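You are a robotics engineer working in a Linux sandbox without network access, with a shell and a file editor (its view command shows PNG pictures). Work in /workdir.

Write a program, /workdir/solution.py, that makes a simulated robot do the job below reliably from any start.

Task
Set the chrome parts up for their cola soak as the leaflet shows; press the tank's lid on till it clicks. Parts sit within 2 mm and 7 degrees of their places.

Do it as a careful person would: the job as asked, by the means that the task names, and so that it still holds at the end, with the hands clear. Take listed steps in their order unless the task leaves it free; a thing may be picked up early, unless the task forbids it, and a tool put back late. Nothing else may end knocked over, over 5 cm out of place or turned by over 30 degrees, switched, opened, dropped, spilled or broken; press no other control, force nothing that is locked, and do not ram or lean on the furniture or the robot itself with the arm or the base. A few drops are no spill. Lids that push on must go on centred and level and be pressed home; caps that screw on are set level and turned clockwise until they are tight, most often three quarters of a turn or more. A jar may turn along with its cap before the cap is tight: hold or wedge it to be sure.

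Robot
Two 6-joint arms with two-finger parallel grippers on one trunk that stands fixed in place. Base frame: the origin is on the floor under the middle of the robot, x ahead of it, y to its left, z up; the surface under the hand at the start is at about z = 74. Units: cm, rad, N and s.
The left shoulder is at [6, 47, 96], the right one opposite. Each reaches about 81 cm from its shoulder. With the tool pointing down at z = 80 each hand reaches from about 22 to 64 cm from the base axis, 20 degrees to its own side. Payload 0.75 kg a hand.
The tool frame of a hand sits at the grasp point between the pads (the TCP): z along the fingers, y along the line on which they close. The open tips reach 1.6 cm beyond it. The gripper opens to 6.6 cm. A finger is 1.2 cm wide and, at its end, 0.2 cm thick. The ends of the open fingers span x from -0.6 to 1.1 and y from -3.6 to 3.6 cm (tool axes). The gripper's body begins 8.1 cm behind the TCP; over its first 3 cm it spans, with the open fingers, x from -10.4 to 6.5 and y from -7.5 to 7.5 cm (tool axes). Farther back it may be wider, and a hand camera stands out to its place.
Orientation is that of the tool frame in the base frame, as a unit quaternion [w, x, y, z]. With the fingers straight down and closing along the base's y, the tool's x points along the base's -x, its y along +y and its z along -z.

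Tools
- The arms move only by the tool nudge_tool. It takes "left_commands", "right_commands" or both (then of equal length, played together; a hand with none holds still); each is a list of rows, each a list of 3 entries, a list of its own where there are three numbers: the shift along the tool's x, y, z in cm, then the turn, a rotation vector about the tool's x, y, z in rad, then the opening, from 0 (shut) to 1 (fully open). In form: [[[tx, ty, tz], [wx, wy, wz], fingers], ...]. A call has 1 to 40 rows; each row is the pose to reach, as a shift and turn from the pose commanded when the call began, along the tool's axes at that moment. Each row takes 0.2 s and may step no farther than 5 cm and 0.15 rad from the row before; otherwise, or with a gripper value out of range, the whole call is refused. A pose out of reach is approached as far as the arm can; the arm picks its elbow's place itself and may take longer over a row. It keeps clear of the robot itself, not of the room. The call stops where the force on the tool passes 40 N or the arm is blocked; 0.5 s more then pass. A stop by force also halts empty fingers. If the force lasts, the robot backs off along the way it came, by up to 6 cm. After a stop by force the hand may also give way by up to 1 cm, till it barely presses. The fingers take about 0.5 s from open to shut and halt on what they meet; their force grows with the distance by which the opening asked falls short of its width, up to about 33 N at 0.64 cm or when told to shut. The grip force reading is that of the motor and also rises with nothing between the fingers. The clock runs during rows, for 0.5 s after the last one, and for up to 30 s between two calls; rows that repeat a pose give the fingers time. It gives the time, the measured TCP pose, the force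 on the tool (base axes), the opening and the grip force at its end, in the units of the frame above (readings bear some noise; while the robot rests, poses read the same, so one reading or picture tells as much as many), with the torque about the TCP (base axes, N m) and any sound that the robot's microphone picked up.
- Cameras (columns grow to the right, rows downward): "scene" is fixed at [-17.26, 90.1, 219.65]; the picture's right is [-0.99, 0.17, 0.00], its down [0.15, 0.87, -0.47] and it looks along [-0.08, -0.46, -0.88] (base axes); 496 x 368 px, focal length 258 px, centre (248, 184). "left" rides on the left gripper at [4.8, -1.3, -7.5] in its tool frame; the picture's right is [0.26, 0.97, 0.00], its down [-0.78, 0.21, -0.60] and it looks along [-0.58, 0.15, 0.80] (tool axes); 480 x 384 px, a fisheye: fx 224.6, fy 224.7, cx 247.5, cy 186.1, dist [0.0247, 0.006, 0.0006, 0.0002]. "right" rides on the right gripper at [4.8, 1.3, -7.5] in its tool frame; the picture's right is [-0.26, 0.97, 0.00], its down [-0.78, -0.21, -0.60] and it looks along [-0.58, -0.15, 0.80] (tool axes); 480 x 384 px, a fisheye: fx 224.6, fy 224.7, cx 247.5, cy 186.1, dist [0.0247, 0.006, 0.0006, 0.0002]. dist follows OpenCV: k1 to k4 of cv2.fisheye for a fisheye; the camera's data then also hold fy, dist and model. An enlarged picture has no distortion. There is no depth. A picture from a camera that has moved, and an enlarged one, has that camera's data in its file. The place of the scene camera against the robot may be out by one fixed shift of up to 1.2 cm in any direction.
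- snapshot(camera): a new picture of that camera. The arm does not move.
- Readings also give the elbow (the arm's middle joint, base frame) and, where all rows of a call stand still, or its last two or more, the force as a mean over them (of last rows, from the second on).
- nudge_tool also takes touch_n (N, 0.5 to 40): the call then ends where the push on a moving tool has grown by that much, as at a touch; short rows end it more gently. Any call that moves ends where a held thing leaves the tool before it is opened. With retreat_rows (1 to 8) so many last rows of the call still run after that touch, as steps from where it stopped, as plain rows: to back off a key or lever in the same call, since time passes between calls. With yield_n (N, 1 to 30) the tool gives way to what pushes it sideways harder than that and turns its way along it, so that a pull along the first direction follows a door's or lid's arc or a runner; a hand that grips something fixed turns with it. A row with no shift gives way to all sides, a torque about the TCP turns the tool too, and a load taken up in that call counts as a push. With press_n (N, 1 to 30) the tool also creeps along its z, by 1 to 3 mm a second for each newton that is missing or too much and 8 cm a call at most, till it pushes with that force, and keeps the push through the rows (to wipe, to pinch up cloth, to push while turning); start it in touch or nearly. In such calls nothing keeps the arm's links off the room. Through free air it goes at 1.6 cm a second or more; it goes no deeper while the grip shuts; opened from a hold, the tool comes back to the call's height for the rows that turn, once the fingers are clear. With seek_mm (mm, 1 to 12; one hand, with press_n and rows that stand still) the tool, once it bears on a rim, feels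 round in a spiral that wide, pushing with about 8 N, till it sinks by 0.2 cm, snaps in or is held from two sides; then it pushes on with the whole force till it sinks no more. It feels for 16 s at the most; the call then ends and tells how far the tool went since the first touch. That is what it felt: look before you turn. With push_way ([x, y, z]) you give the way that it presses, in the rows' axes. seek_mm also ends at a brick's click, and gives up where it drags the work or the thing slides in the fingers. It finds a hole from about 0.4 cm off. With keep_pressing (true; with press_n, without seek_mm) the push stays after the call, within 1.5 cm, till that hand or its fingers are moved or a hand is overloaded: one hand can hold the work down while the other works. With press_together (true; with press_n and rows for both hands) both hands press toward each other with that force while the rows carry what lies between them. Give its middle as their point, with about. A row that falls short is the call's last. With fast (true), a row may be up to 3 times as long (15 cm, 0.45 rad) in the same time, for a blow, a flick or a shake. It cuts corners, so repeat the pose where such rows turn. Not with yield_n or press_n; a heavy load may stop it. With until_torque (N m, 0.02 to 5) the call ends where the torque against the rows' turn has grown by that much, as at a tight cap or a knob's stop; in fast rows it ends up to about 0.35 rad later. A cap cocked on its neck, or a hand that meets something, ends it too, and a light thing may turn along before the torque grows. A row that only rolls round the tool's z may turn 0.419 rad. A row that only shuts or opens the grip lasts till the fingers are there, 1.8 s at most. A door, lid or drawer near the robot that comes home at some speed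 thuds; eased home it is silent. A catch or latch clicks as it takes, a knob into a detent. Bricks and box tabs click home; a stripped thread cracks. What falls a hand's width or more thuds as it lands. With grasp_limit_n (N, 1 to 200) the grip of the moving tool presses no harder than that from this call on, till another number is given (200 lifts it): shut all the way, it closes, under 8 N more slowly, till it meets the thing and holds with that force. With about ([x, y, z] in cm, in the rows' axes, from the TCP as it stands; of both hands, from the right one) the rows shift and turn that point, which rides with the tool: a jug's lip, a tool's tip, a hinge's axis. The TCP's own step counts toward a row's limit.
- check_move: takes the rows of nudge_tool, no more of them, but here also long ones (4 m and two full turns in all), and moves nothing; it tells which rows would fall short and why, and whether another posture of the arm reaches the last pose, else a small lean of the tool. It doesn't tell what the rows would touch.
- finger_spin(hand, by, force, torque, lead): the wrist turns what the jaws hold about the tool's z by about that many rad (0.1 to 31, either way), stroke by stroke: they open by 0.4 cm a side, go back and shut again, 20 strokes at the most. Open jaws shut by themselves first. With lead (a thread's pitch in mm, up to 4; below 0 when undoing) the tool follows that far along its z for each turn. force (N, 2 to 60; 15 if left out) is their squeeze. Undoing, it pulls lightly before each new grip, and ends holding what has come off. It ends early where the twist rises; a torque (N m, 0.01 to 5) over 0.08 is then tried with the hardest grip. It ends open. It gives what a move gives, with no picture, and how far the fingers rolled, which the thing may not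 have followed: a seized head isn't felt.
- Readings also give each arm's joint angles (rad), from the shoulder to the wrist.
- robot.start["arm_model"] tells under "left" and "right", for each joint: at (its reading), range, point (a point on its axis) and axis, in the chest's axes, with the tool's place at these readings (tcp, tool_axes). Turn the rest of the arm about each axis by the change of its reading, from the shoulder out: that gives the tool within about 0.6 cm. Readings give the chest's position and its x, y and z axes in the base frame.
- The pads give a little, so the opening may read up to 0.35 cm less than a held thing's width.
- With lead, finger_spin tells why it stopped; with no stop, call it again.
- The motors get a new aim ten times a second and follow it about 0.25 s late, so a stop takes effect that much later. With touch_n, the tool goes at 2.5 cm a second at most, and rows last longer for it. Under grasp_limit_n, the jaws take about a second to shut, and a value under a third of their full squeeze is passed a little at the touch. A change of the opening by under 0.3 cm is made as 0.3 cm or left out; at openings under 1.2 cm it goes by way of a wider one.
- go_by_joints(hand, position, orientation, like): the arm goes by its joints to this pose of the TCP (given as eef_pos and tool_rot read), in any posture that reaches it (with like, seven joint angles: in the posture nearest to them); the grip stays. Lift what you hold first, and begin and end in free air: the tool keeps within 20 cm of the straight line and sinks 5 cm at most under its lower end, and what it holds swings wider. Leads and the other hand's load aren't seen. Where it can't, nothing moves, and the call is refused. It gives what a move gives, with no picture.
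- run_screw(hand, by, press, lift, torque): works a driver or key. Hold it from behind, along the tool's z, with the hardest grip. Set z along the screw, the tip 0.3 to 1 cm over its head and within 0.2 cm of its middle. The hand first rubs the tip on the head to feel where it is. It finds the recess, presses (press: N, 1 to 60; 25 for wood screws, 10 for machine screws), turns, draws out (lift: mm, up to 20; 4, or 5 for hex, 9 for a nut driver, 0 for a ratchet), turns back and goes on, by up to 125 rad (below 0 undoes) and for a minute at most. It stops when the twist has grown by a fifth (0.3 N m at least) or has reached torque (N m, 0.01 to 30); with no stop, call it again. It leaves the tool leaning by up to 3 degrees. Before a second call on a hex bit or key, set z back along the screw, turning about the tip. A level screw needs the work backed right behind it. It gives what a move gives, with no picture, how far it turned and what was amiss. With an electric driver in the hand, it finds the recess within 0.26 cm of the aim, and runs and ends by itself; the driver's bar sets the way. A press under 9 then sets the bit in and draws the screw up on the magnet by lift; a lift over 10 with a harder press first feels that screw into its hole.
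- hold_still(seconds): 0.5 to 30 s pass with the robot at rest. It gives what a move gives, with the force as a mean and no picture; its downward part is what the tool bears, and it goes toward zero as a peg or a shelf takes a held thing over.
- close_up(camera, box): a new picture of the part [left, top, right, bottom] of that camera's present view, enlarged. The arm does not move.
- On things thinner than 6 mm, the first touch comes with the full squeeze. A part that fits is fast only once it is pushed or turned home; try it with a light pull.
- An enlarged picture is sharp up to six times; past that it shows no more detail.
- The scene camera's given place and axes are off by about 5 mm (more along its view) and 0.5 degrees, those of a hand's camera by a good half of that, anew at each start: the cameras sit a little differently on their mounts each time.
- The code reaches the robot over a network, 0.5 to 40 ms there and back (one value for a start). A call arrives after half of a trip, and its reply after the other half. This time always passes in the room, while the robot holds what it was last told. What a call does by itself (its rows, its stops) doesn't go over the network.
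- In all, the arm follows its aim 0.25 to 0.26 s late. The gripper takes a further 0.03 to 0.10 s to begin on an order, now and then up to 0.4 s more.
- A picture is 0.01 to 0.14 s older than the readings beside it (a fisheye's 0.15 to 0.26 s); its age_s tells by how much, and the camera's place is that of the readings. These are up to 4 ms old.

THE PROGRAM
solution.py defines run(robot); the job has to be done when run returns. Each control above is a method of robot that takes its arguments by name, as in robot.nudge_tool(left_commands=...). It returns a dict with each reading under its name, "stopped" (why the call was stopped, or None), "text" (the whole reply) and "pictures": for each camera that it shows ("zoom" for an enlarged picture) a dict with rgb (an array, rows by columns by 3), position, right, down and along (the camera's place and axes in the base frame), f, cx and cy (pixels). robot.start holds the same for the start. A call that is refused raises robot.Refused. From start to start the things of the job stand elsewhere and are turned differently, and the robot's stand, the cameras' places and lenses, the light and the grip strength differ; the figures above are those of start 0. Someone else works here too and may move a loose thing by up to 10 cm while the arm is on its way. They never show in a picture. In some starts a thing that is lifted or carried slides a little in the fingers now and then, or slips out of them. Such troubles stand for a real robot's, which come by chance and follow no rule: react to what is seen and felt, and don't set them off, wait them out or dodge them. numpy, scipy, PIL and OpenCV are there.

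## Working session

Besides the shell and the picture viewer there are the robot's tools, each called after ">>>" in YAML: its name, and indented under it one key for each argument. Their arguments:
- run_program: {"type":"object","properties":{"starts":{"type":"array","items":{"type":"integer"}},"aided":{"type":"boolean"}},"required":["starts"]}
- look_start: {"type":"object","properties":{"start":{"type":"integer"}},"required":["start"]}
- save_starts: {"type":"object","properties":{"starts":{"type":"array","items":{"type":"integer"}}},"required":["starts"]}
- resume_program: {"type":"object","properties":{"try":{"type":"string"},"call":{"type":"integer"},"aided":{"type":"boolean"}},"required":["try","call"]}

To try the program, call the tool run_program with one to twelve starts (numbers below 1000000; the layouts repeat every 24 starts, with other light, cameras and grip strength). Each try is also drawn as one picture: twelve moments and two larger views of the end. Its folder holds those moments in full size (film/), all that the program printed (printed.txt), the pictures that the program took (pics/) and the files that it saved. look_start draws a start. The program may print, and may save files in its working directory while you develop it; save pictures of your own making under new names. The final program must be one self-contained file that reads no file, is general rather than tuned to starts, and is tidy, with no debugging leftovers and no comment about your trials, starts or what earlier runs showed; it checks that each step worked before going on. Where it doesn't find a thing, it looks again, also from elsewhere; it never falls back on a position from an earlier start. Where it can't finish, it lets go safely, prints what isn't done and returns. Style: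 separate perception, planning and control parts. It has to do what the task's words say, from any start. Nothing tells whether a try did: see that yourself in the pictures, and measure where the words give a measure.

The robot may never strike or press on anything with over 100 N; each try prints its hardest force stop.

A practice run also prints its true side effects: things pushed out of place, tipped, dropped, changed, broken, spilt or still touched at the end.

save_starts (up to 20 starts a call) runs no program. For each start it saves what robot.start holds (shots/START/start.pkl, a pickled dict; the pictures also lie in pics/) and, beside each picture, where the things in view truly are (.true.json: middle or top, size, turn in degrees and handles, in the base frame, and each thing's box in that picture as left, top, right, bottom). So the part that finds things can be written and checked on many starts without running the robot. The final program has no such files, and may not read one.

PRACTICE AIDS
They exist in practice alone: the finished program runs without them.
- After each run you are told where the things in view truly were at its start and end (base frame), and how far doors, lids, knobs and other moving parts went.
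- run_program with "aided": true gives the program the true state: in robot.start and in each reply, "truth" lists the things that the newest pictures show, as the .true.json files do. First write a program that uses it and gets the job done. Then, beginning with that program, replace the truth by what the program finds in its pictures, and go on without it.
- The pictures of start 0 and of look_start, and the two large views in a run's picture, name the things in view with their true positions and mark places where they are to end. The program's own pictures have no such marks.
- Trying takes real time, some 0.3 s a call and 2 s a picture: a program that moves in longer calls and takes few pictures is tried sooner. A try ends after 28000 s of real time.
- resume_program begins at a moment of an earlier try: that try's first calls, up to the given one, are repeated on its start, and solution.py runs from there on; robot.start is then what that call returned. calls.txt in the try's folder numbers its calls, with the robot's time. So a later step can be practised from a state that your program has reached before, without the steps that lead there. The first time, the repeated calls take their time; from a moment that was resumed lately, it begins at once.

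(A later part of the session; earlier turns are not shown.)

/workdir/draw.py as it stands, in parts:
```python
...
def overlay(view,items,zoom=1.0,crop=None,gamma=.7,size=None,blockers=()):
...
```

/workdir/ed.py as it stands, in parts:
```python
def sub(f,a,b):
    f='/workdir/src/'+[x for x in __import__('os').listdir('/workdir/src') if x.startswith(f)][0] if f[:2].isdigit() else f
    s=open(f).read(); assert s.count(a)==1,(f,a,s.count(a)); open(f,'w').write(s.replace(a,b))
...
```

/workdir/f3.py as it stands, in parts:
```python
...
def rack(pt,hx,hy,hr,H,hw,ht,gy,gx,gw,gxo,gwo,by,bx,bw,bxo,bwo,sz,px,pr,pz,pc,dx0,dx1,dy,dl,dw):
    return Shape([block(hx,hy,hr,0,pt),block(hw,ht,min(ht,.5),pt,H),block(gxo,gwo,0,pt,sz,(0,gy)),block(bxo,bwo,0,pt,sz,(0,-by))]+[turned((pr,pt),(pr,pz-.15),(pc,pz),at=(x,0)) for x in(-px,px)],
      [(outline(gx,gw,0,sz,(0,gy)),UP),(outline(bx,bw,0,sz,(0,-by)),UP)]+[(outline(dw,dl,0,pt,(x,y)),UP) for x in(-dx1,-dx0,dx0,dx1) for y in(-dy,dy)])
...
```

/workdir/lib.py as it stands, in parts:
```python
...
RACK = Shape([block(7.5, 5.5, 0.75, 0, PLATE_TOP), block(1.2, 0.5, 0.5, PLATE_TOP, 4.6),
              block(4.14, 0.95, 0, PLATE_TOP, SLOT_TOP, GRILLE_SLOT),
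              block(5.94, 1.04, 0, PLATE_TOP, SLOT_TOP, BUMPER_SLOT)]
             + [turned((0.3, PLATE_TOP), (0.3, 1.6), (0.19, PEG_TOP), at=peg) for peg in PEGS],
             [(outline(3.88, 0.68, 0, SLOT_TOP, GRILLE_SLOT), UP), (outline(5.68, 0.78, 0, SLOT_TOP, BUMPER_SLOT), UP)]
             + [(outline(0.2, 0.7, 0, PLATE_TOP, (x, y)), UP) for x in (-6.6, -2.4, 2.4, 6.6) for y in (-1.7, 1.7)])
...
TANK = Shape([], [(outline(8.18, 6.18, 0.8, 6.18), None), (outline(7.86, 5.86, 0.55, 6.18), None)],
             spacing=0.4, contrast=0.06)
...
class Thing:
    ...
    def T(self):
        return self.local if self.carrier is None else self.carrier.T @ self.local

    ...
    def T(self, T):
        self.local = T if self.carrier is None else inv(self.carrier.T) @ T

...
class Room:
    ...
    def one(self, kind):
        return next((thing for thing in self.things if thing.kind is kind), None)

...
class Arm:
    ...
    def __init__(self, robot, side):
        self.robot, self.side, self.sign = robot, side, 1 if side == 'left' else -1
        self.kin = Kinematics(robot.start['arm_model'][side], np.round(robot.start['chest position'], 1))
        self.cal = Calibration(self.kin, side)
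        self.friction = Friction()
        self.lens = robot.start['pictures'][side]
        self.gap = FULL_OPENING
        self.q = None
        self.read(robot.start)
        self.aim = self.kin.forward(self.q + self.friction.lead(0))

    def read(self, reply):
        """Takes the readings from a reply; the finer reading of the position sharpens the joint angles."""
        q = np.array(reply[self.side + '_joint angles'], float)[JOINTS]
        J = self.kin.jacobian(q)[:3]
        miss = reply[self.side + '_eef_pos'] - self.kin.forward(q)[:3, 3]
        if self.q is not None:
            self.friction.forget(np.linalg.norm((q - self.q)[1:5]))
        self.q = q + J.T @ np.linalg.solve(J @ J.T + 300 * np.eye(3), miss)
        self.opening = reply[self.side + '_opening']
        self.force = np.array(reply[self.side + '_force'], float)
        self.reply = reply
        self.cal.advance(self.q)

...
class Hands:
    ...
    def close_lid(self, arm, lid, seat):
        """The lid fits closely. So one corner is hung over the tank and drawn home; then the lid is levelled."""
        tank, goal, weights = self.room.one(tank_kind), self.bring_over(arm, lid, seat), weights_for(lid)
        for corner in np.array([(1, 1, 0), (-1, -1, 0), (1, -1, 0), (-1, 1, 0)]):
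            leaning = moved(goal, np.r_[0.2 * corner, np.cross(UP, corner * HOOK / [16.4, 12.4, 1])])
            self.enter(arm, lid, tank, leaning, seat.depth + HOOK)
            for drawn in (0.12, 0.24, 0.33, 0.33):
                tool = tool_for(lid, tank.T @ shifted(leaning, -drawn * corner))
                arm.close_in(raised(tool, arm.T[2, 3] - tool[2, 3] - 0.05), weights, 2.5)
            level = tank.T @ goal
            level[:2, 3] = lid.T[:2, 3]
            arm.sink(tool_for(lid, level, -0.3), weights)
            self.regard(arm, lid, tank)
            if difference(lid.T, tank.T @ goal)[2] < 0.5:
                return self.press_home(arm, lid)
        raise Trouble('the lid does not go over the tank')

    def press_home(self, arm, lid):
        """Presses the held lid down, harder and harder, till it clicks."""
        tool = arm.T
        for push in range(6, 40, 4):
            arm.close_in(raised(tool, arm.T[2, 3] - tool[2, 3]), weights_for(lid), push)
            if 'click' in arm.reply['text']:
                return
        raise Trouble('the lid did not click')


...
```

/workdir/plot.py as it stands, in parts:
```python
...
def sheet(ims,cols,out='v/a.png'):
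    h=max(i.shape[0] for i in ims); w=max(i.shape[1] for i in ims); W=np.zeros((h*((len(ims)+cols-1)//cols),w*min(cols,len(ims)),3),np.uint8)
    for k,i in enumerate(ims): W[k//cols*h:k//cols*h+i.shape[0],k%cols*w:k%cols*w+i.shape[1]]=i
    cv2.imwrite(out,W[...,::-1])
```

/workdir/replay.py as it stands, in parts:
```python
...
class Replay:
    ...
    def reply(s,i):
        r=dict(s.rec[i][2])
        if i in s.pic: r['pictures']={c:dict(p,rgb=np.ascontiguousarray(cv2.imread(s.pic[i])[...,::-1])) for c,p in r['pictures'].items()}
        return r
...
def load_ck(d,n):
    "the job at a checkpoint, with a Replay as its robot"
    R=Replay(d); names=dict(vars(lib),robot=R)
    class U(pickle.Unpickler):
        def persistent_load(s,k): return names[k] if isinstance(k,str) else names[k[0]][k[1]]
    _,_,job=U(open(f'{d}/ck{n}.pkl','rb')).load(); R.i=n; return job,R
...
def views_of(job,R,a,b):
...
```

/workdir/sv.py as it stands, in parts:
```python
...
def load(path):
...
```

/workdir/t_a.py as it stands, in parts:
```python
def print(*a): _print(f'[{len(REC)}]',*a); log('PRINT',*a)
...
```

```bash
cd /workdir && cat dev.py t_a.py build.py ed.py replay.py
```

```text
# ---- dev instrumentation
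import pickle,time
np.set_printoptions(precision=2,suppress=True,linewidth=200)
LOG=open('log.txt','w'); REC=[]; CROPS=[]
_print=print
def log(*a): _print(f'[{len(REC)}]',*a,file=LOG,flush=True)
def fmt(d): return '(%.1f %.1f %.1f mm; %.1f %.1f %.1f deg)'%tuple(np.asarray(d)*np.r_[10,10,10,57.3,57.3,57.3])
class Rec:
    def __init__(s,r): s.r=r; s.start=r.start; s.Refused=r.Refused; s.truth=r.start.get('truth')
    def __getattr__(s,n):
        def f(**k):
            try: rep=getattr(s.r,n)(**k)
            except s.r.Refused as e: log('REFUSED',n,str(e)[:200]); REC.append((n,k,None)); raise
            REC.append((n,k,{a:(b if a!='pictures' else {c:{x:y for x,y in p.items() if x!='rgb'} for c,p in b.items()}) for a,b in rep.items()}))
            if rep.get('truth'): s.truth=rep['truth']
            if rep.get('stopped'): log('STOP',n,rep['stopped'])
            for l in rep['text'].split('\n'):
                if any(w in l for w in('sound','heard','click','thud','short')): log('TEXT',l[:200])
            return rep
        return f
def overlay_(view,sh,T,blockers,text,size=300):
    uv=view.project(apply(T,sh.corners)); c=(uv.max(0)+uv.min(0))/2; half=min(np.ptp(uv,axis=0).max()*.6+4,260); z=size/(2*half); o=c-half
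    im=cv2.warpAffine(view.rgb,np.array([[z,0,-o[0]*z],[0,z,-o[1]*z]]),(size,size),flags=cv2.INTER_LINEAR); im=np.ascontiguousarray((255*(im/255.)**.7).astype(np.uint8))
    i=sh.visible(apply(inv(T),view.T[:3,3])); i=i[in_sight(view,apply(T,sh.points[i]),blockers)]
    for p in (view.project(apply(T,sh.points[i]))-o)*z: cv2.circle(im,(int(p[0]+.5),int(p[1]+.5)),0,(255,0,255),-1)
    cv2.putText(im,text,(2,12),0,.42,(0,0,0),3); cv2.putText(im,text,(2,12),0,.42,(255,255,0),1); return im
_fit=fit_shape; _efit=Eyes.fit; CUR=[None]
def fit_shape(shape,guess,views,spread,blockers=(),starts=4):
    f=_fit(shape,guess,views,spread,blockers,starts)
    if CUR[0]:
        t=f'{CUR[0]} q{f.quality:.2f}'; log('fit',t,'seen %.0f'%f.seen,fmt(difference(f.T,guess))); CROPS.append(overlay_(views[0],shape,f.T,blockers,f'{len(REC)} {t}'))
    return f
def efit(self,arm,view,thing,*a,**k):
    CUR[0]=thing.kind.name+(' held' if isinstance(thing.carrier,Arm) else '')
    try: return _efit(self,arm,view,thing,*a,**k)
    finally: CUR[0]=None
Eyes.fit=efit
_anchor=anchor
def anchor(cal,shot,origin):
    b=cal.camera(shot.q); ok=_anchor(cal,shot,origin)
    if tuple(origin)!=(0,0): log('anchor',ok,fmt(difference(cal.camera(shot.q),b)))
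    return ok
def traced(cls,n,show=lambda *a:''):
    g=getattr(cls,n)
    def f(self,*a,**k):
        log(n,*[getattr(getattr(x,'kind',0),'name',None) or getattr(x,'side',None) or getattr(getattr(x,'arm',0),'side','') for x in a]); r=g(self,*a,**k); t=show(self,a,r)
        if t: log(' ->',n,t)
        return r
    setattr(cls,n,f)
for n in('pick','set_down','drag','insert','release','press_home'): traced(Hands,n)
for n in('take_stock','bring_tank'): traced(Job,n)
_settle=Arm.settle
def settle(self,T,*a):
    n=len(REC); r=_settle(self,T,*a); log('settle',len(REC)-n,'%.2f'%r,fmt(difference(self.T,T))); return r
Arm.settle=settle
def finish(robot):
    pickle.dump(dict(rec=REC,start=robot.start),open('rec.pkl','wb'))
    for k in range(0,len(CROPS),24):
        c=CROPS[k:k+24]; c=c+[0*c[0]]*(-len(c)%6); cv2.imwrite(f'fits{k//24}.jpg',np.vstack([np.hstack(c[i:i+6]) for i in range(0,len(c),6)])[...,::-1])
_sink=Arm.sink
def sink(self,T,*a,**k):
    self.trace=T; r=_sink(self,T,*a,**k); self.trace=None; log('sunk %.2f'%r,' | '.join(TR)); TR.clear(); return r
Arm.sink=sink; Arm.trace=None; TR=[]
_step=Arm.step
def step(self,goal,way,push=None):
    r=_step(self,goal,way,push)
    if self.trace is None and push: log('pushed',fmt(difference(self.T,self.cal.tool(goal))),'z %.2f'%self.T[2,3],self.force)
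    if self.trace is not None: TR.append('%.1f %.1f %.1f'%tuple(10*difference(self.T,self.trace)[:3])+(' p%.1f F%.0f'%(push,self.force[2]) if push else ''))
    return r
Arm.step=step
import io,base64,zlib
def _named(): return {('SEATS',i):s for i,s in enumerate(SEATS)}|{'STAND_SEAT':STAND_SEAT}|{k:v for k,v in globals().items() if isinstance(v,(Kind,Shape)) or (isinstance(v,type) and v.__module__==Kind.__module__)}
def checkpoint(state,robot):
    ids={id(v):k for k,v in _named().items()}; ids[id(robot)]='robot'
    class P(pickle.Pickler):
        def persistent_id(s,o): return ids.get(id(o))
    b=io.BytesIO(); P(b).dump((len(REC),{k:v for k,v in robot.start.items()},state)); open(f'ck{len(REC)}.pkl','wb').write(b.getvalue()); log('CHECKPOINT')
def restore(robot):
    names=_named()|{'robot':robot}
    class U(pickle.Unpickler):
        def persistent_load(s,k): return names[k]
    n,start,state=U(io.BytesIO(zlib.decompress(base64.b64decode(CK)))).load(); robot.start=start; REC.extend([('',{},None)]*n)
    S={s.name:s for s in SEATS+[STAND_SEAT]}
    for t in state.room.things: t.seat=t.seat and S[t.seat.name]
    if getattr(state,'held',0): state.held=(*state.held[:2],S[state.held[2].name])
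    return state
_ph=Hands.press_home
def press_home(self,arm,lid):
    arm.trace=self.room.one(tank_kind).T@pose((0,0,LID_SEAT))@inv(lid.local); arm.trace=pose(arm.T[:3,3]-lid.T[:3,3]+apply(self.room.one(tank_kind).T,(0,0,LID_SEAT)))
    try: return _ph(self,arm,lid)
    finally: arm.trace=None; log('pressed',' | '.join(TR)); TR.clear()
Hands.press_home=press_home
def print(*a): _print(f'[{len(REC)}]',*a); log('PRINT',*a)
_ns=Job.next_step
def next_step(self):
    if getattr(self,'held',None): h,self.held=self.held,None; self.seat_held(*h)
    else: _ns(self)
    log('STATE',' '.join('%s(%.2f %.2f %.2f %.0f/%.0f)'%(t.kind.name[:3],*t.local[:3,3],yaw_of(t.local)/DEG,tilt_of(t.local)/DEG) for t in self.room.things if t.seat or not self.stationed)); checkpoint(self,self.eyes.robot)
Job.next_step=next_step
_fetch=Job.fetch
def fetch(self,seat):
    r=_fetch(self,seat); self.held=(*r,seat); checkpoint(self,self.eyes.robot); self.held=None; return r
Job.fetch=fetch
def run(robot):
    robot=Rec(robot)
    try: (restore(robot) if CK else Job(robot)).run()
    finally: finish(robot)
import glob,sys,zlib,base64
parts=sorted(glob.glob('/workdir/src/*.py'))
lib=''.join(open(p).read() for p in parts)
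open('/workdir/lib.py','w').write(lib)
ck=[f for f in sys.argv[1:] if f.endswith('.pkl')]; dev=[f for f in sys.argv[1:] if f.endswith('.py')]
tail='\nCK=%r\n'%(base64.b64encode(zlib.compress(open(ck[0],'rb').read())) if ck else None) if dev else ''
open('/workdir/solution.py','w').write(lib+''.join('\n\n'+open(f).read() for f in dev)+tail)
def sub(f,a,b):
    f='/workdir/src/'+[x for x in __import__('os').listdir('/workdir/src') if x.startswith(f)][0] if f[:2].isdigit() else f
    s=open(f).read(); assert s.count(a)==1,(f,a,s.count(a)); open(f,'w').write(s.replace(a,b))
def between(f,a,b,new):
    f='/workdir/src/'+[x for x in __import__('os').listdir('/workdir/src') if x.startswith(f)][0] if f[:2].isdigit() else f
    s=open(f).read(); assert s.count(a)==1,(f,a,s.count(a)); i=s.index(a); j=s.index(b,i+1) if b else len(s); open(f,'w').write(s[:i]+new+s[j:])
from draw import *
import pickle,glob,re,time,lib
from layouts import things
class End(Exception): pass
class Replay:
    class Refused(Exception): pass
    def __init__(s,d):
        s.d=d; D=pickle.load(open(d+'/rec.pkl','rb')); s.rec=D['rec']; s.start=D['start']; s.i=0
        s.files=sorted(glob.glob(d+'/pics/*.png')); s.files=[f for f in s.files if not f.split('/')[-1].startswith('000')]
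        s.files.sort(key=lambda f:int(f.split('/')[-1].split('_')[0])); s.pic={}; k=0
        for i,(n,_,r) in enumerate(s.rec):
            if r and r.get('pictures'): s.pic[i]=s.files[k] if k<len(s.files) else None; k+=1
    def reply(s,i):
        r=dict(s.rec[i][2])
        if i in s.pic: r['pictures']={c:dict(p,rgb=np.ascontiguousarray(cv2.imread(s.pic[i])[...,::-1])) for c,p in r['pictures'].items()}
        return r
    def __getattr__(s,n):
        def f(**k):
            while s.i<len(s.rec) and s.rec[s.i][0]!=n: s.i+=1
            if s.i>=len(s.rec): raise End
            s.i+=1
            if s.rec[s.i-1][2] is None: raise s.Refused()
            return s.reply(s.i-1)
        return f
def first_survey(d):
    R=Replay(d); arms=[Arm(R,x) for x in('left','right')]; shots={a:[] for a in arms}; seen=[]
    for i,(n,k,r) in enumerate(R.rec):
        if n=='snapshot':
            a=arms[k['camera']=='right']
            if len(seen)==14 or (seen and seen[-1]=='right' and a.side=='left'): break
            a.read(R.rec[i-1][2]); shots[a].append(Shot(R.reply(i)['pictures'][a.side],a.q,a.opening)); seen.append(a.side)
    origin,views=calibrate(arms,shots); B=Board(views,origin); [B.mute(v) for v in views]
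    tr=[t for t in things(int(re.search(r'start(\d+)',d)[1])%24) if 'size' in t]; yc=[t for t in tr if t['name'].endswith('tank')][0]['centre'][1]
    return arms,B,views,tr,wrap(origin-[39.8,yc],10)
def load_ck(d,n):
    "the job at a checkpoint, with a Replay as its robot"
    R=Replay(d); names=dict(vars(lib),robot=R)
    class U(pickle.Unpickler):
        def persistent_load(s,k): return names[k] if isinstance(k,str) else names[k[0]][k[1]]
    _,_,job=U(open(f'{d}/ck{n}.pkl','rb')).load(); R.i=n; return job,R
def fmt(d): return '(%.1f %.1f %.1f mm; %.1f %.1f %.1f deg)'%tuple(np.asarray(d)*np.r_[10,10,10,57.3,57.3,57.3])
def views_of(job,R,a,b):
    "yields (call,arm,view) for each snapshot"
    for i in range(a,b):
        n,k,r=R.rec[i]
        if r and 'left_joint angles' in r and n not in('snapshot','close_up'):
            for x in job.arms: x.read(r)
        if n=='snapshot':
            arm=job.arms[k['camera']=='right']; shot=Shot(R.reply(i)['pictures'][arm.side],arm.q,arm.opening); c=arm.cal.camera(arm.q); ok=anchor(arm.cal,shot,job.room.board.origin); v=shot.view(arm.cal); job.room.board.mute(v); v.ok=ok; v.fix=difference(v.T,c); yield i+1,arm,v
```

```bash
cd /workdir; python3 -c "
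import pickle
D=pickle.load(open('runs/023_start0/rec.pkl','rb'))
r=D['rec'][543][2]
print(r.keys()); print(r['text'])
"; ls runs; cat runs/023_start0/printed.txt | tail -20
```

```text
dict_keys(['stopped', 'text', 't', 'left_eef_pos', 'left_tool_rot', 'left_force', 'left_moment', 'left_opening', 'left_grasp_force', 'left_joint angles', 'left_elbow', 'right_eef_pos', 'right_tool_rot', 'right_force', 'right_moment', 'right_opening', 'right_grasp_force', 'right_joint angles', 'right_elbow', 'chest position', 'chest axes', 'heard', 'pictures'])
t: 626.8
left_eef_pos: [26.52, 35.71, 102.52]
left_tool_rot: [0.015, 0.211, 0.977, -0.03]
left_force: [0.6, -0.5, -0.4]
left_moment: [0.0, 0.05, 0.02]
left_opening: 6.6
left_grasp_force: 0.0
left_joint angles: [0.459, -0.436, 0.0, 2.115, 0.052, 1.419, 0.026]
left_elbow: [-0.5, 50.21, 125.7]
right_eef_pos: [43.61, 3.45, 82.61]
right_tool_rot: [-0.065, 0.948, 0.198, 0.24]
right_force: [-3.0, -4.8, 17.5]
right_moment: [0.43, 0.09, 0.23]
right_opening: 2.82
right_grasp_force: 32.3
right_joint angles: [1.009, 0.857, 0.0, 1.091, -0.358, 0.785, -2.342]
right_elbow: [20.22, -24.51, 111.11]
chest position: [-0.04, -0.03, 96.0]
chest axes: [[1.0, 0.0, 0.0004], [0.0, 1.0, 0.0002], [-0.0004, -0.0002, 1.0]]
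heard: snap
002_start0
003_start0
004_start0
005_start0
007_start0
008_start0
008_start9
009_start0
010_start4
011_start4
012_start4
013_start4
014_start4
014_start7
015_start5
015_start9
016_start0
017_start0
018_start0
019_start0
020_start0
021_start0
022_start0
023_start0
[549] Trouble: the lid did not click
[557] Not done: the lid onto the tank
[557] Not done: the funnel into the lid's neck
```

```bash
cd /workdir && cat layouts.py p1.py d3.py draw.py; ls shots; grep -h "heard" -r runs/*/log.txt | sed 's/.*TEXT//' | sort | uniq -c
```

```text
import json,pickle,glob,numpy as np,cv2
def things(s):
    out={}
    for f in glob.glob(f'/workdir/shots/{s}/pics/*.true.json'):
        for x in json.load(open(f))['things']: out[(x['name'],tuple(x['centre']))]=x
    out=list(out.values())
    if not any(t['name'].endswith('tank') for t in out):
        y=[t for t in out if t['name'].endswith('stand')][0]['centre'][1]+21.5
        out.append(dict(name='glass soak tank',centre=[57.8,y,77.7],size=[16.4,12.4,6.2],yaw=-90.,tilt=0,foot_top_z=[74.6,80.8]))
    return out
if __name__=='__main__':
    W=np.full((4*300,6*320,3),255,np.uint8)
    for s in range(24):
        t=things(s); st=pickle.load(open(f'shots/{s}/start.pkl','rb'))
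        ox,oy=(s%6)*320+160,(s//6)*300+330
        def px(x,y): return (int(ox-y*3.2),int(oy-x*3.2))
        txt=[]
        for x in t:
            n=x['name'].split()[-1]
            if 'size' not in x or 'yaw' not in x: continue
            c,sn=np.cos(np.radians(x['yaw'])),np.sin(np.radians(x['yaw'])); a,b=x['size'][0]/2,x['size'][1]/2
            P=[px(x['centre'][0]+c*u-sn*v,x['centre'][1]+sn*u+c*v) for u,v in((a,b),(-a,b),(-a,-b),(a,-b))]
            col={'rack':(0,200,230),'lid':(255,0,0),'funnel':(0,0,255),'tank':(100,150,100),'board':(0,160,0),'rim':(0,0,0),'grille':(200,0,200),'bumper':(0,100,200),'stand':(100,160,200)}.get(n,(180,180,180))
            cv2.polylines(W,[np.array(P)],True,col,2 if x.get('tilt',0)>20 else 1)
            if n in('rack','grille','bumper'): cv2.line(W,px(*x['centre'][:2]),px(x['centre'][0]+sn*3,x['centre'][1]-c*3),col,1)
            if x.get('tilt',0)>0 and n!='leaflet': txt.append(f"{n} t{x['tilt']} z{x['centre'][2]}")
            if n=='tank': txt.append(f"tank {x['centre']} {x['yaw']}")
        for sh in (47,-47): cv2.ellipse(W,px(6,sh),(int(58*3.2),)*2,0,270 if sh>0 else 200,340 if sh>0 else 270,(200,200,200),1)
        cv2.putText(W,str(s),(ox-150,oy-300),0,0.7,(0,0,0),2)
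        print(s,txt,st['left_eef_pos'],st['right_eef_pos'],st['pictures']['scene']['position'],st['pictures']['scene']['f'],st['pictures']['left']['f'],st['chest position'])
    cv2.imwrite('v/a.png',W)
from off import *
import sys
def sim(s):
    room=true_room(s); arms=fake_arms(s); tank=room.one(tank_kind); out=[]; t0=time.time(); P=lambda p:p and '%s%.1f'%(p.arm.side[0],p.cost)
    if tank.T[0,1]<0: tank.T=tank.T@pose(rotation=rot_z(np.pi))
    station,blocking=plan_station(room,arms); out.append('st(%.0f,%.0f,%.0f)'%(*station[:2,3],yaw_of(station)/DEG+90))
    for t in blocking:
        plan=parking_plan(room,arms,t,station)
        out.append('park %s %s'%(t.kind.name[:3],P(plan)))
        if plan: t.T=plan.poses[1]
    plan=best_of(cheapest(Access(room,a,tank,[tank.T],True),Access(room,a,tank,[station],False)) for a in arms)
    out.append('drag %s |'%P(plan)); tank.T=station
    for seat in SEATS:
        k=seat.kind; host=room.one(seat.host_kind)
        for _ in range(3):
            L=[t for t in room.things if t.kind is k and t.seat is None]
            plan,t=min([(direct_plan(room,arms,t,seat.poses(host.T)),t) for t in L],key=lambda o:o[0].cost if o[0] else 99)
            if plan and plan.cost<3: break
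            p2,t2=min([(parking_plan(room,arms,t,station),t) for t in L],key=lambda o:o[0].cost if o[0] else 99)
            if not p2 or (plan and p2.cost+1>plan.cost): break
            out.append('>%s(%.0f,%.0f)'%(P(p2),*p2.poses[1][:2,3])); t2.T=p2.poses[1]
        out.append('%s %s'%(k.name[:3],plan and '%s/%.2f'%(P(plan),plan.arm.cal.joints(plan.poses[1]@plan.grip.T)[2]))); t.ride(host); t.local=seat.local; t.seat=seat
    print(s,*out,'%.0fs'%(time.time()-t0),flush=True)
for s in map(int,sys.argv[1:]) if sys.argv[1:] else range(24): sim(s)
from replay import *
import sys
arms,B,views,tr,off=first_survey(sys.argv[1]); O=Overhead(views,B)
known=[]; ims=[]
for k in (rack_kind,lid_kind,funnel_kind,tank_kind,stand_kind,rim_kind,grille_kind,bumper_kind):
    F=candidates(O,B,k,known)
    near=lambda T:min((np.linalg.norm(apply(T,k.body.middle)[:2]-off-t['centre'][:2]),t['name'].split()[-1]) for t in tr)
    print(k.name,' | '.join(f"{f.quality:.2f} s{f.seen:.0f} r{f.T[2,2]:.0f} {near(f.T)[1][:4]+' %.1f'%near(f.T)[0] if near(f.T)[0]<4 else f.T[:2,3].round()}" for f in F[:6]))
    if k.colour!='grey': known.append(Thing(k,F[0].T))
    if k.name in sys.argv[2:]:
        for f in F[:4]: ims+=[label(overlay(v,[(k.shape,f.T,(255,0,255))],crop=(apply(f.T,k.shape.middle),k.shape.radius*1.3),size=220),'%.2f'%f.quality) for v in clearest_views(views,k.shape,f.T,4)]
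if ims: sheet(ims,8)
from lib import *
from plot import sheet
np.set_printoptions(precision=2,suppress=True,linewidth=200)
def overlay(view,items,zoom=1.0,crop=None,gamma=.7,size=None,blockers=()):
    "items: (shape,T,colour); crop: (world point, half cm)"
    h,w=view.rgb.shape[:2]; x0=y0=0; W,H=int(w*zoom),int(h*zoom)
    if crop is not None:
        c=view.project(np.array(crop[0],float)); half=crop[1]*view.f[0]/np.linalg.norm(view.T[:3,3]-crop[0]); x0,y0=c-half; W=H=size or 320; zoom=W/(2*half)
    M=np.array([[zoom,0,-x0*zoom],[0,zoom,-y0*zoom]]); im=cv2.warpAffine(view.rgb,M,(W,H),flags=cv2.INTER_CUBIC); im=np.ascontiguousarray((255*(im/255.)**gamma).astype(np.uint8))
    for sh,T,col in items:
        i=sh.visible(apply(np.linalg.inv(T),view.T[:3,3])); i=i[in_sight(view,apply(T,sh.points[i]),blockers)]
        for p,t,l in zip(sh.points[i],sh.tangents[i],sh.lengths[i]):
            a,b=((view.project(apply(T,[p-t*l*.2,p+t*l*.2]))-[x0,y0])*zoom*16).astype(int); cv2.line(im,tuple(map(int,a)),tuple(map(int,b)),col,1,cv2.LINE_AA,4)
    return im
def label(im,t): cv2.putText(im,t,(2,12),0,.42,(0,0,0),3); cv2.putText(im,t,(2,12),0,.42,(255,255,0),1); return im
0
1
10
11
12
13
14
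15
16
17
18
19
2
20
21
22
23
3
4
5
6
7
8
9
      1  heard: snap
```

```bash
cd /workdir && python3 - <<'E'
from ed import *
sub('70',"        self.q = None\n        self.read","        self.q, self.heard = None, ''\n        self.read")
sub('70',"        self.reply = reply\n","        self.heard += str(reply.get('heard') or '')\n")
sub('80',"            if 'click' in arm.reply['text']:","            if 'click' in arm.heard or 'snap' in arm.heard:")
sub('80',"        for corner in np.array([(1, 1, 0), (-1","        arm.heard = ''\n        for corner in np.array([(1, 1, 0), (-1")
sub('dev.py',"    for t in state.room.things: t.seat","    for a in state.arms: a.__dict__.setdefault('heard','')\n    for t in state.room.things: t.seat")
E
grep -n "\.reply" src/*.py dev.py; python3 build.py dev.py t_a.py runs/020_start0/ck475.pkl
```

```text
(no output)
```

>>> resume_program:
  try: "020_start0"
  call: 475

```text
start 0: the program ran to its end; ended at 685 s after 133 calls; force stops 0; side effects: none; picture: runs/024_start0/film.png
truly, at the start (base frame, cm): yellow soak rack middle [60.8, 24.9, 76.9], turned 136.0 degrees; large chrome rim middle [41.1, 30.7, 75.5], turned -96.0 degrees; large chrome rim middle [39.3, 19.1, 75.5], turned -61.0 degrees; large chrome grille middle [39.2, 25.6, 76.1], turned 170.0 degrees; long chrome bumper middle [35.8, -6.2, 75.7], turned -53.0 degrees; small red funnel middle [45.9, -10.6, 77.1], turned 8.0 degrees; blue tank lid middle [59.8, -22.5, 76.0], turned -90.0 degrees; glass soak tank middle [57.8, 1.0, 77.7], turned -90.0 degrees; wooden funnel stand middle [45.3, -20.5, 75.6], turned -90.0 degrees; green project board middle [64.8, 1.0, 74.3], turned -90.0 degrees; shipping label middle [45.5, -43.0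, 81.5], turned -90.0 degrees; label feeder middle [48.1, -43.0, 77.7], turned -90.0 degrees; teal club t-shirt middle [50.4, 54.1, 78.1], its own corners (two of the hem, then the upper outer ends) [[36.9, 58.5, 74.2], [50.5, 55.9, 74.1], [41.9, 46.5, 74.3], [43.5, 62.0, 74.1]], the middle of its top edge [64.4, 53.2, 74.9], 13% lying open
truly, at the end (base frame, cm): yellow soak rack middle [44.2, 4.1, 77.4], turned -78.0 degrees; large chrome rim middle [45.2, -0.5, 76.4], turned 22.0 degrees; large chrome rim middle [43.3, 8.7, 76.4], turned -55.0 degrees; large chrome grille middle [47.8, 4.8, 77.0], turned -78.0 degrees; long chrome bumper middle [40.7, 3.3, 76.8], turned -79.0 degrees; small red funnel middle [44.1, 4.3, 83.5], turned 84.0 degrees; blue tank lid middle [44.1, 4.3, 81.4], turned -77.0 degrees; shipping label middle [45.5, -43.0, 81.5], turned -90.0 degrees; label feeder middle [48.1, -43.0, 77.7], turned -90.0 degrees; brown carton left wall middle [28.0, -59.0, 74.8], turned to 2.0 degrees (shut 90.0, open 0.0); wooden funnel stand middle [45.3, -20.5, 75.6], turned -90.0 degrees; brown carton left bottom flap middle [19.5, -59.0, 74.8], turned to 0.0 degrees (shut 90.0, open 0.0); brown carton left top flap middle [36.5, -59.0, 74.8], turned to 0.0 degrees (shut 90.0, open 0.0); teal club t-shirt middle [50.4, 54.1, 78.1], its own corners (two of the hem, then the upper outer ends) [[36.9, 58.5, 74.2], [50.5, 55.9, 74.1], [41.9, 46.5, 74.3], [43.5, 62.0, 74.1]], the middle of its top edge [64.4, 53.2, 74.9], 13% lying open; brown carton middle [28.0, -62.5, 74.2], turned -90.0 degrees; brown carton front bottom flap middle [19.1, -62.5, 74.2], turned to 0.0 degrees (shut 90.0, open 0.0)
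truly, parts that move: brown carton left wall turns from 90 (shut) to 0 (open) degrees: 2 at the start, 2 to 2 on the way, 2 at the end; brown carton left bottom flap turns from 90 (shut) to 0 (open) degrees: 0 at the start, 0 to 0 on the way, 0 at the end; brown carton left top flap turns from 90 (shut) to 0 (open) degrees: 0 at the start, 0 to 0 on the way, 0 at the end; brown carton front bottom flap turns from 90 (shut) to 0 (open) degrees: 0 at the start, 0 to 0 on the way, 0 at the end
```

View /workdir/runs/024_start0/film.png

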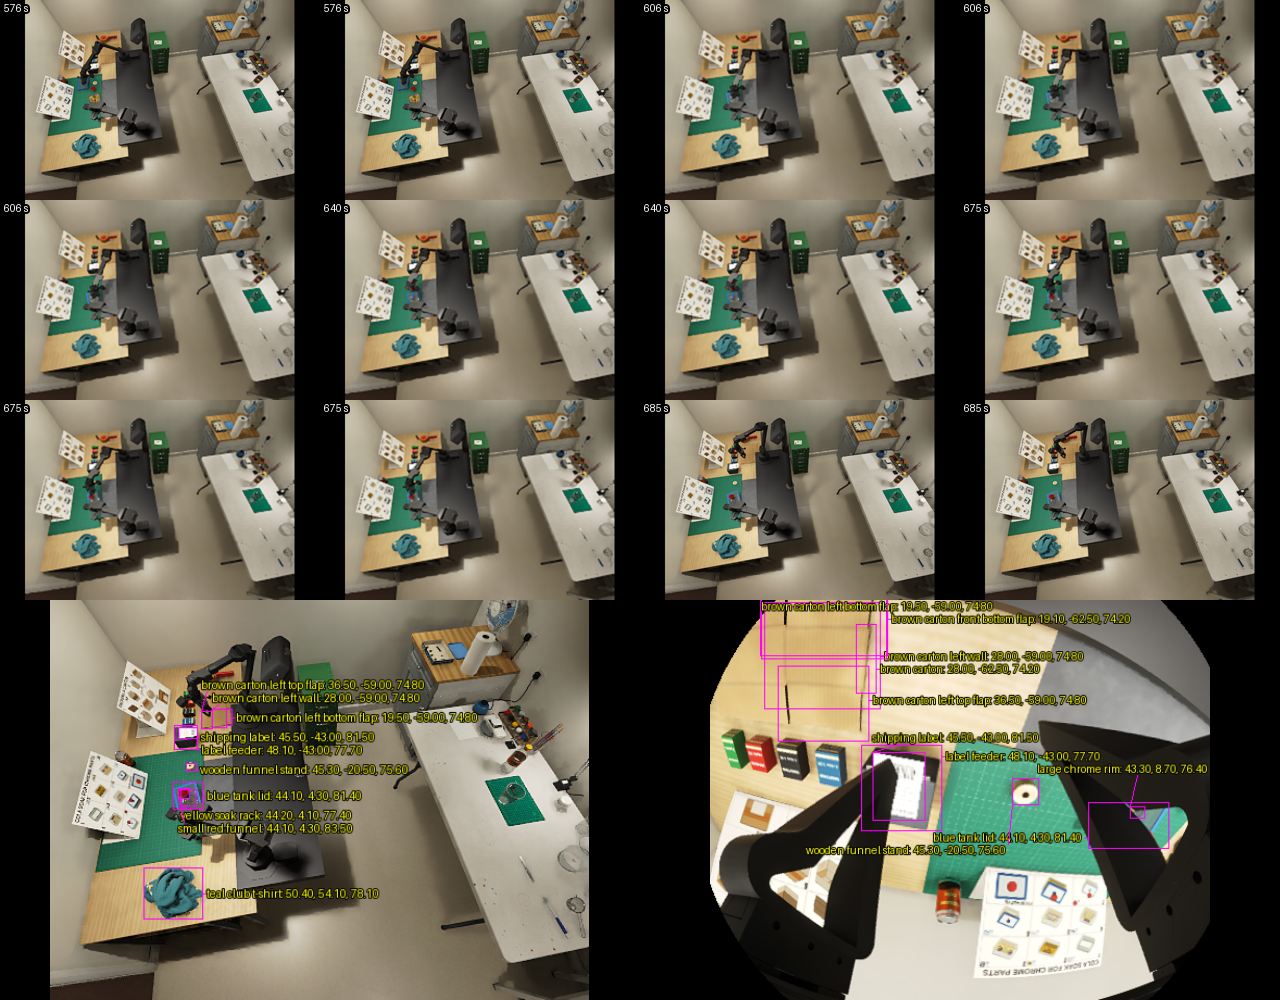

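```bash
cd /workdir && grep -v -e anchor -e CHECK runs/024_start0/log.txt | tail -42; ls runs/024_start0 runs/024_start0/film
```

```text
[504] pushed (4.1 -1.2 0.5 mm; -0.2 -0.9 0.4 deg) z 83.60 [3.1 3.5 8.9]
[509] sunk 0.81 -0.5 0.8 11.2 | -0.7 1.1 10.6 p1.5 F2 | -0.7 1.2 10.2 p3.0 F4 | -0.7 0.8 8.1 p4.5 F6 | -0.7 0.8 8.1 p3.5 F6
[511] fit lid held q0.66 seen 77 (-1.3 -0.3 0.0 mm; -0.6 3.1 -0.4 deg)
[512] fit rack q0.42 seen 65 (0.0 0.0 -0.1 mm; 0.0 0.1 -0.1 deg)
[515] settle 3 0.07 (-0.0 -0.1 0.7 mm; -0.1 -0.6 -0.3 deg)
[517] fit lid held q0.69 seen 78 (-0.6 -0.0 0.0 mm; -0.0 1.6 -0.1 deg)
[518] fit rack q0.37 seen 51 (-0.4 -0.5 -0.0 mm; -0.0 0.0 -0.5 deg)
[522] settle 4 0.11 (0.2 -0.6 0.1 mm; -0.3 1.3 0.1 deg)
[534] sunk 0.45 0.4 0.4 19.0 | 0.5 1.3 18.4 | 0.2 -0.6 14.3 p1.5 F1 | 0.3 -0.1 14.1 p0.5 F2 | 1.1 0.6 11.7 p2.0 F1 | 1.7 -0.8 10.0 p1.0 F1 | 2.3 -0.7 8.8 p1.0 F1 | 2.5 -1.0 8.1 p1.0 F3 | 2.7 -0.6 8.2 p2.5 F4 | 2.8 -0.8 7.4 p4.0 F5 | 3.4 -1.0 5.0 p4.0 F10 | 3.5 -1.3 4.5 p3.0 F7
[535] pushed (1.9 -0.6 0.9 mm; 0.2 -0.0 -0.4 deg) z 82.80 [-1.1 -3.   8. ]
[536] pushed (0.6 0.5 0.7 mm; 0.5 0.2 -0.4 deg) z 82.82 [-3.7 -5.1  4.2]
[537] pushed (-0.5 1.4 0.7 mm; 0.4 -0.1 -0.2 deg) z 82.85 [-1.8 -2.7  3.5]
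[538] pushed (-0.4 1.3 0.4 mm; 0.6 0.2 -0.3 deg) z 82.85 [-2.5 -4.2  4.6]
[540] sunk 0.45 -0.7 0.2 4.9 | -0.7 0.3 4.5 p1.5 F5
[542] fit lid held q0.68 seen 78 (-0.2 0.2 0.3 mm; 0.8 0.2 0.4 deg)
[543] fit rack q0.43 seen 56 (-0.1 0.1 0.1 mm; -0.0 -0.0 -0.0 deg)
[543] press_home right lid
[548] TEXT heard: snap
[548] pressed 0.1 1.3 1.9 p6.0 F8 | 0.0 1.3 1.8 p10.0 F11 | 0.1 1.2 1.8 p14.0 F14 | 0.0 1.3 1.5 p18.0 F16 | 0.0 1.1 0.6 p22.0 F21
[548] release right lid tank
[556] fit rack q0.36 seen 128 (0.1 -0.1 -0.1 mm; -0.1 0.0 -0.0 deg)
[557] fit lid q0.68 seen 93 (-0.7 0.6 1.2 mm; 0.3 -0.4 0.4 deg)
[557] STATE rac(0.09 0.10 0.62 -1/0) lid(-0.08 -0.05 5.52 -180/0) rim(4.73 0.04 0.43 -165/0) rim(-4.68 -0.01 0.43 90/0) gri(0.03 3.65 0.43 -0/0) bum(0.00 -3.58 0.42 180/0)
[557] pick funnel right
[562] fit funnel q0.90 seen 33 (-0.3 0.0 0.1 mm; 0.0 -0.0 -0.0 deg)
[565] settle 1 0.12 (0.8 0.7 1.4 mm; -0.3 -0.5 0.2 deg)
[567] settle 2 0.07 (-0.2 0.3 -0.6 mm; -0.6 0.1 -0.0 deg)
[569] insert right funnel funnel
[575] fit funnel held q0.81 seen 31 (0.5 0.1 0.0 mm; 0.0 -0.0 -0.0 deg)
[576] fit lid q0.70 seen 71 (0.1 0.0 0.1 mm; 0.0 -0.1 0.0 deg)
[576] settle 0 0.18 (1.4 -0.4 -2.7 mm; -0.1 0.3 -0.2 deg)
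[579] settle 2 0.06 (0.0 0.5 0.9 mm; 0.1 0.2 0.8 deg)
[582] fit funnel held q0.80 seen 31 (-0.0 -0.1 0.0 mm; -0.1 0.0 -0.1 deg)
[583] fit lid q0.72 seen 76 (-0.0 0.0 -0.1 mm; 0.0 -0.1 -0.0 deg)
[585] settle 2 0.04 (0.2 0.3 0.3 mm; -0.1 0.1 1.1 deg)
[595] sunk 0.35 -0.5 -1.3 20.4 | 0.0 -0.4 17.9 | 0.2 -0.1 14.9 | 0.4 0.2 12.4 | 0.5 -0.4 9.4 | 0.7 -0.4 7.2 | 0.6 -0.4 5.8 | 0.2 -0.6 3.7 | 0.5 -0.2 3.5 | 0.6 -0.1 3.5 p1.5 F7
[598] fit funnel held q0.79 seen 31 (0.0 0.0 -0.0 mm; 0.0 -0.0 -0.0 deg)
[598] fit lid q0.64 seen 75 (0.2 0.2 -0.1 mm; 0.0 -0.0 -0.0 deg)
[598] release right funnel lid
[606] fit lid q0.67 seen 88 (-0.3 -0.2 0.2 mm; -0.1 0.0 -0.0 deg)
[607] fit funnel q0.72 seen 33 (-0.1 0.3 0.3 mm; -0.0 -0.0 0.0 deg)
[607] STATE rac(0.09 0.10 0.62 -1/0) lid(-0.09 -0.06 5.53 -180/1) fun(0.03 -0.00 1.03 -30/0) rim(4.73 0.04 0.43 -165/0) rim(-4.68 -0.01 0.43 90/0) gri(0.03 3.65 0.43 -0/0) bum(0.00 -3.58 0.42 180/0)
runs/024_start0:
calls.txt
ck557.pkl
ck569.pkl
ck607.pkl
film
film.png
fits0.jpg
log.txt
pics
printed.txt
rec.pkl
solution.py

runs/024_start0/film:
00_576s.png
01_576s.png
02_606s.png
03_606s.png
04_606s.png
05_640s.png
06_640s.png
07_675s.png
08_675s.png
09_675s.png
10_685s.png
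11_685s.png
```

```bash
cd /workdir && grep -v -e anchor -e CHECK runs/020_start0/log.txt | grep -e "fit tank" -e "fit rack" -e STATE -e insert -e drag | cut -c1-150 | head -70; cat plot.py; ls runs/020_start0/*.pkl
```

```text
[46] STATE rac(60.64 25.02 74.68 136/0) lid(59.68 -22.39 74.57 90/0) fun(45.78 -10.50 74.62 0/0) tan(57.65 1.12 74.56 -90/0) fun(45.18 -20.38 74.58 1/
[46] drag tank 
[50] fit tank q0.82 seen 49 (0.1 0.1 -0.1 mm; 0.1 0.1 -0.1 deg)
[70] fit tank q0.71 seen 91 (1.9 1.4 -0.9 mm; 0.2 0.0 1.1 deg)
[70] STATE 
[75] fit rack q0.63 seen 197 (0.3 -0.2 -0.0 mm; 0.1 0.2 0.0 deg)
[84] insert left rack rack
[90] fit rack held q0.55 seen 122 (-0.5 0.1 -0.6 mm; -0.1 0.8 -0.2 deg)
[98] fit rack held q0.56 seen 122 (-0.1 -0.0 0.1 mm; 0.3 -0.3 -0.0 deg)
[98] fit tank q0.74 seen 29 (-0.1 -0.7 0.3 mm; -0.3 0.4 -0.2 deg)
[109] fit rack held q0.56 seen 121 (-0.3 0.1 -0.1 mm; 0.0 0.5 -0.2 deg)
[109] fit tank q0.73 seen 29 (-0.0 -0.0 0.1 mm; -0.0 -0.1 -0.0 deg)
[116] fit tank q0.75 seen 68 (-0.3 0.1 -0.1 mm; -0.3 -0.0 0.0 deg)
[117] fit rack q0.58 seen 203 (0.8 -1.1 0.8 mm; 0.3 -0.2 -0.4 deg)
[117] STATE rac(0.09 0.10 0.58 -0/0)
[170] STATE rac(0.09 0.10 0.58 -0/0) tan(44.53 8.36 74.53 -101/1) lid(59.69 -22.39 74.58 90/0) fun(45.79 -10.50 74.60 -0/0) fun(45.18 -20.38 74.57 -0/
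[170] drag tank 
[174] fit tank q0.66 seen 80 (0.3 0.1 0.6 mm; 0.2 -0.1 0.2 deg)
[197] fit tank q0.74 seen 102 (0.3 3.3 -0.8 mm; -0.2 0.1 0.8 deg)
[197] STATE rac(0.09 0.10 0.58 -0/0)
[250] STATE rac(0.09 0.10 0.58 -0/0) tan(44.02 4.29 74.52 -77/0) lid(59.67 -22.38 74.57 90/0) fun(45.78 -10.47 74.59 -1/0) fun(45.17 -20.38 74.57 0/0)
[250] STATE rac(0.09 0.10 0.58 -0/0)
[263] insert left rim rim
[270] fit rack q0.59 seen 91 (-0.1 0.3 0.1 mm; 0.0 0.2 -0.2 deg)
[278] fit rack q0.50 seen 95 (-0.2 0.0 -0.0 mm; -0.0 0.1 0.1 deg)
[292] fit rack q0.52 seen 96 (0.6 -0.7 -0.0 mm; -0.1 0.1 -0.2 deg)
[300] fit rack q0.58 seen 154 (0.2 0.0 0.2 mm; -0.1 0.0 -0.1 deg)
[301] STATE rac(0.14 0.14 0.60 -1/0) rim(-4.68 -0.01 0.43 90/0)
[311] insert left rim rim
[318] fit rack q0.53 seen 94 (-0.3 -0.2 -0.3 mm; -0.1 -0.5 -0.0 deg)
[327] fit rack q0.47 seen 98 (-0.2 0.1 -0.3 mm; 0.0 -0.1 -0.0 deg)
[339] fit rack q0.44 seen 91 (-0.5 -0.6 -0.5 mm; 0.0 -0.1 -0.4 deg)
[347] fit rack q0.53 seen 187 (-0.1 0.3 0.7 mm; 0.0 -0.2 0.1 deg)
[348] STATE rac(0.15 0.03 0.57 -1/1) rim(4.73 0.04 0.43 -165/0) rim(-4.68 -0.01 0.43 90/0)
[360] insert left grille grille
[367] fit rack q0.56 seen 117 (-0.1 -0.2 -0.2 mm; -0.0 0.0 0.1 deg)
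[375] fit rack q0.56 seen 92 (0.1 -0.0 -0.2 mm; -0.3 0.2 0.0 deg)
[386] fit rack q0.57 seen 86 (0.0 -0.1 -0.0 mm; -0.1 0.2 0.1 deg)
[390] fit rack q0.57 seen 90 (0.1 0.0 -0.0 mm; -0.0 0.0 -0.0 deg)
[402] fit rack q0.56 seen 87 (-0.1 -0.0 0.0 mm; 0.0 0.0 0.0 deg)
[410] fit rack q0.59 seen 146 (0.0 0.2 0.3 mm; 0.1 -0.2 -0.1 deg)
[411] STATE rac(0.16 0.02 0.54 -1/0) rim(4.73 0.04 0.43 -165/0) rim(-4.68 -0.01 0.43 90/0) gri(0.03 3.65 0.43 -0/0)
[422] insert left bumper bumper
[429] fit rack q0.62 seen 86 (0.4 0.2 0.8 mm; 0.1 0.0 -0.1 deg)
[438] fit rack q0.50 seen 64 (-0.1 -0.1 -0.3 mm; 0.1 -0.0 -0.1 deg)
[454] fit rack q0.41 seen 68 (0.3 0.2 0.1 mm; 0.0 -0.1 0.0 deg)
[462] fit rack q0.54 seen 129 (-0.1 0.6 0.2 mm; 0.0 0.0 0.6 deg)
[463] STATE rac(0.09 0.10 0.62 -1/0) rim(4.73 0.04 0.43 -165/0) rim(-4.68 -0.01 0.43 90/0) gri(0.03 3.65 0.43 -0/0) bum(0.00 -3.58 0.42 180/0)
[475] insert right lid lid
[480] fit tank q0.48 seen 67 (-0.3 1.1 -0.0 mm; -0.0 -0.2 0.3 deg)
[486] fit tank q0.49 seen 66 (-0.4 -0.9 1.1 mm; -0.8 0.1 0.0 deg)
[497] fit tank q0.52 seen 65 (-0.4 0.7 -1.1 mm; 0.7 0.1 -0.1 deg)
[500] fit tank q0.51 seen 66 (-0.2 1.0 2.2 mm; 0.8 -0.5 0.2 deg)
[511] fit tank q0.53 seen 65 (-1.9 1.0 0.0 mm; -0.2 0.4 0.5 deg)
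[517] fit tank q0.51 seen 66 (-0.9 -0.9 2.2 mm; 0.1 -0.4 0.2 deg)
[526] fit tank q0.51 seen 65 (-0.4 1.2 -2.1 mm; -0.1 0.5 0.3 deg)
[530] fit tank q0.44 seen 66 (0.9 2.2 2.4 mm; 1.6 -0.8 -0.3 deg)
[543] fit tank q0.51 seen 65 (-1.0 -0.2 -2.3 mm; -1.4 0.8 0.6 deg)
[548] fit tank q0.49 seen 65 (-0.8 1.7 3.4 mm; 0.8 -0.2 -0.1 deg)
[560] fit tank q0.51 seen 65 (0.6 0.2 -3.4 mm; -1.1 -0.1 0.5 deg)
import numpy as np,cv2
def scat(x,y,c=None,title='',W=260,H=240,line=False):
    im=np.full((H,W,3),255,np.uint8); x=np.asarray(x,float);y=np.asarray(y,float); x0,x1,y0,y1=x.min(),x.max()+1e-9,y.min(),y.max()+1e-9
    f=lambda a,b:(int(30+(a-x0)/(x1-x0)*(W-40)),int(H-20-(b-y0)/(y1-y0)*(H-40)))
    cv2.line(im,f(0,y0),f(0,y1),(200,)*3); cv2.line(im,f(x0,0),f(x1,0),(200,)*3)
    for i,(a,b) in enumerate(zip(x,y)):
        cv2.circle(im,f(a,b),2,(0,0,0) if c is None or c[i]==0 else (255,0,0) if c[i]>0 else (0,0,255),-1)
        if line and i: cv2.line(im,f(x[i-1],y[i-1]),f(a,b),(0,150,0))
    for t,p in((f'{x0:.3g}',(25,H-5)),(f'{x1:.3g}',(W-40,H-5)),(f'{y0:.3g}',(0,H-22)),(f'{y1:.3g}',(0,22)),(title,(70,10))): cv2.putText(im,t,p,0,.35,(0,0,0))
    return im
def sheet(ims,cols,out='v/a.png'):
    h=max(i.shape[0] for i in ims); w=max(i.shape[1] for i in ims); W=np.zeros((h*((len(ims)+cols-1)//cols),w*min(cols,len(ims)),3),np.uint8)
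    for k,i in enumerate(ims): W[k//cols*h:k//cols*h+i.shape[0],k%cols*w:k%cols*w+i.shape[1]]=i
    cv2.imwrite(out,W[...,::-1])
runs/020_start0/ck117.pkl
runs/020_start0/ck170.pkl
runs/020_start0/ck197.pkl
runs/020_start0/ck250.pkl
runs/020_start0/ck263.pkl
runs/020_start0/ck301.pkl
runs/020_start0/ck311.pkl
runs/020_start0/ck348.pkl
runs/020_start0/ck360.pkl
runs/020_start0/ck411.pkl
runs/020_start0/ck422.pkl
runs/020_start0/ck46.pkl
runs/020_start0/ck463.pkl
runs/020_start0/ck475.pkl
runs/020_start0/ck70.pkl
runs/020_start0/ck84.pkl
runs/020_start0/rec.pkl
```

```bash
cd /workdir && cat > c6.py <<'E'
from replay import *
job,R=load_ck('runs/020_start0',70); R2=load_ck('runs/020_start0',117)[0]
ims=[]
job,R=load_ck('runs/020_start0',117)
tank=job.room.one(tank_kind); rack=job.room.one(rack_kind)
job2,R=load_ck('runs/020_start0',84)
for i,arm,v in views_of(job2,R,84,117):
    if i>110:
        print(i,v.T[:3,3],tank.T[:3,3])
        ims.append(overlay(v,[],crop=(tank.middle,11),size=760)); ims.append(overlay(v,[(TANK,tank.T,(255,0,255)),(RACK,rack.T,(255,0,0))],crop=(tank.middle,11),size=760))
sheet(ims,2)
E
python3 c6.py
```

```text
Traceback (most recent call last):
  File "/workdir/c6.py", line 7, in <module>
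    for i,arm,v in views_of(job2,R,84,117):
                   ~~~~~~~~^^^^^^^^^^^^^^^
  File "/workdir/replay.py", line 47, in views_of
    for x in job.arms: x.read(r)
                       ~~~~~~^^^
  File "/workdir/lib.py", line 1376, in read
    self.heard += str(reply.get('heard') or '')
    ^^^^^^^^^^
AttributeError: 'Arm' object has no attribute 'heard'. Did you mean: 'read'?
```

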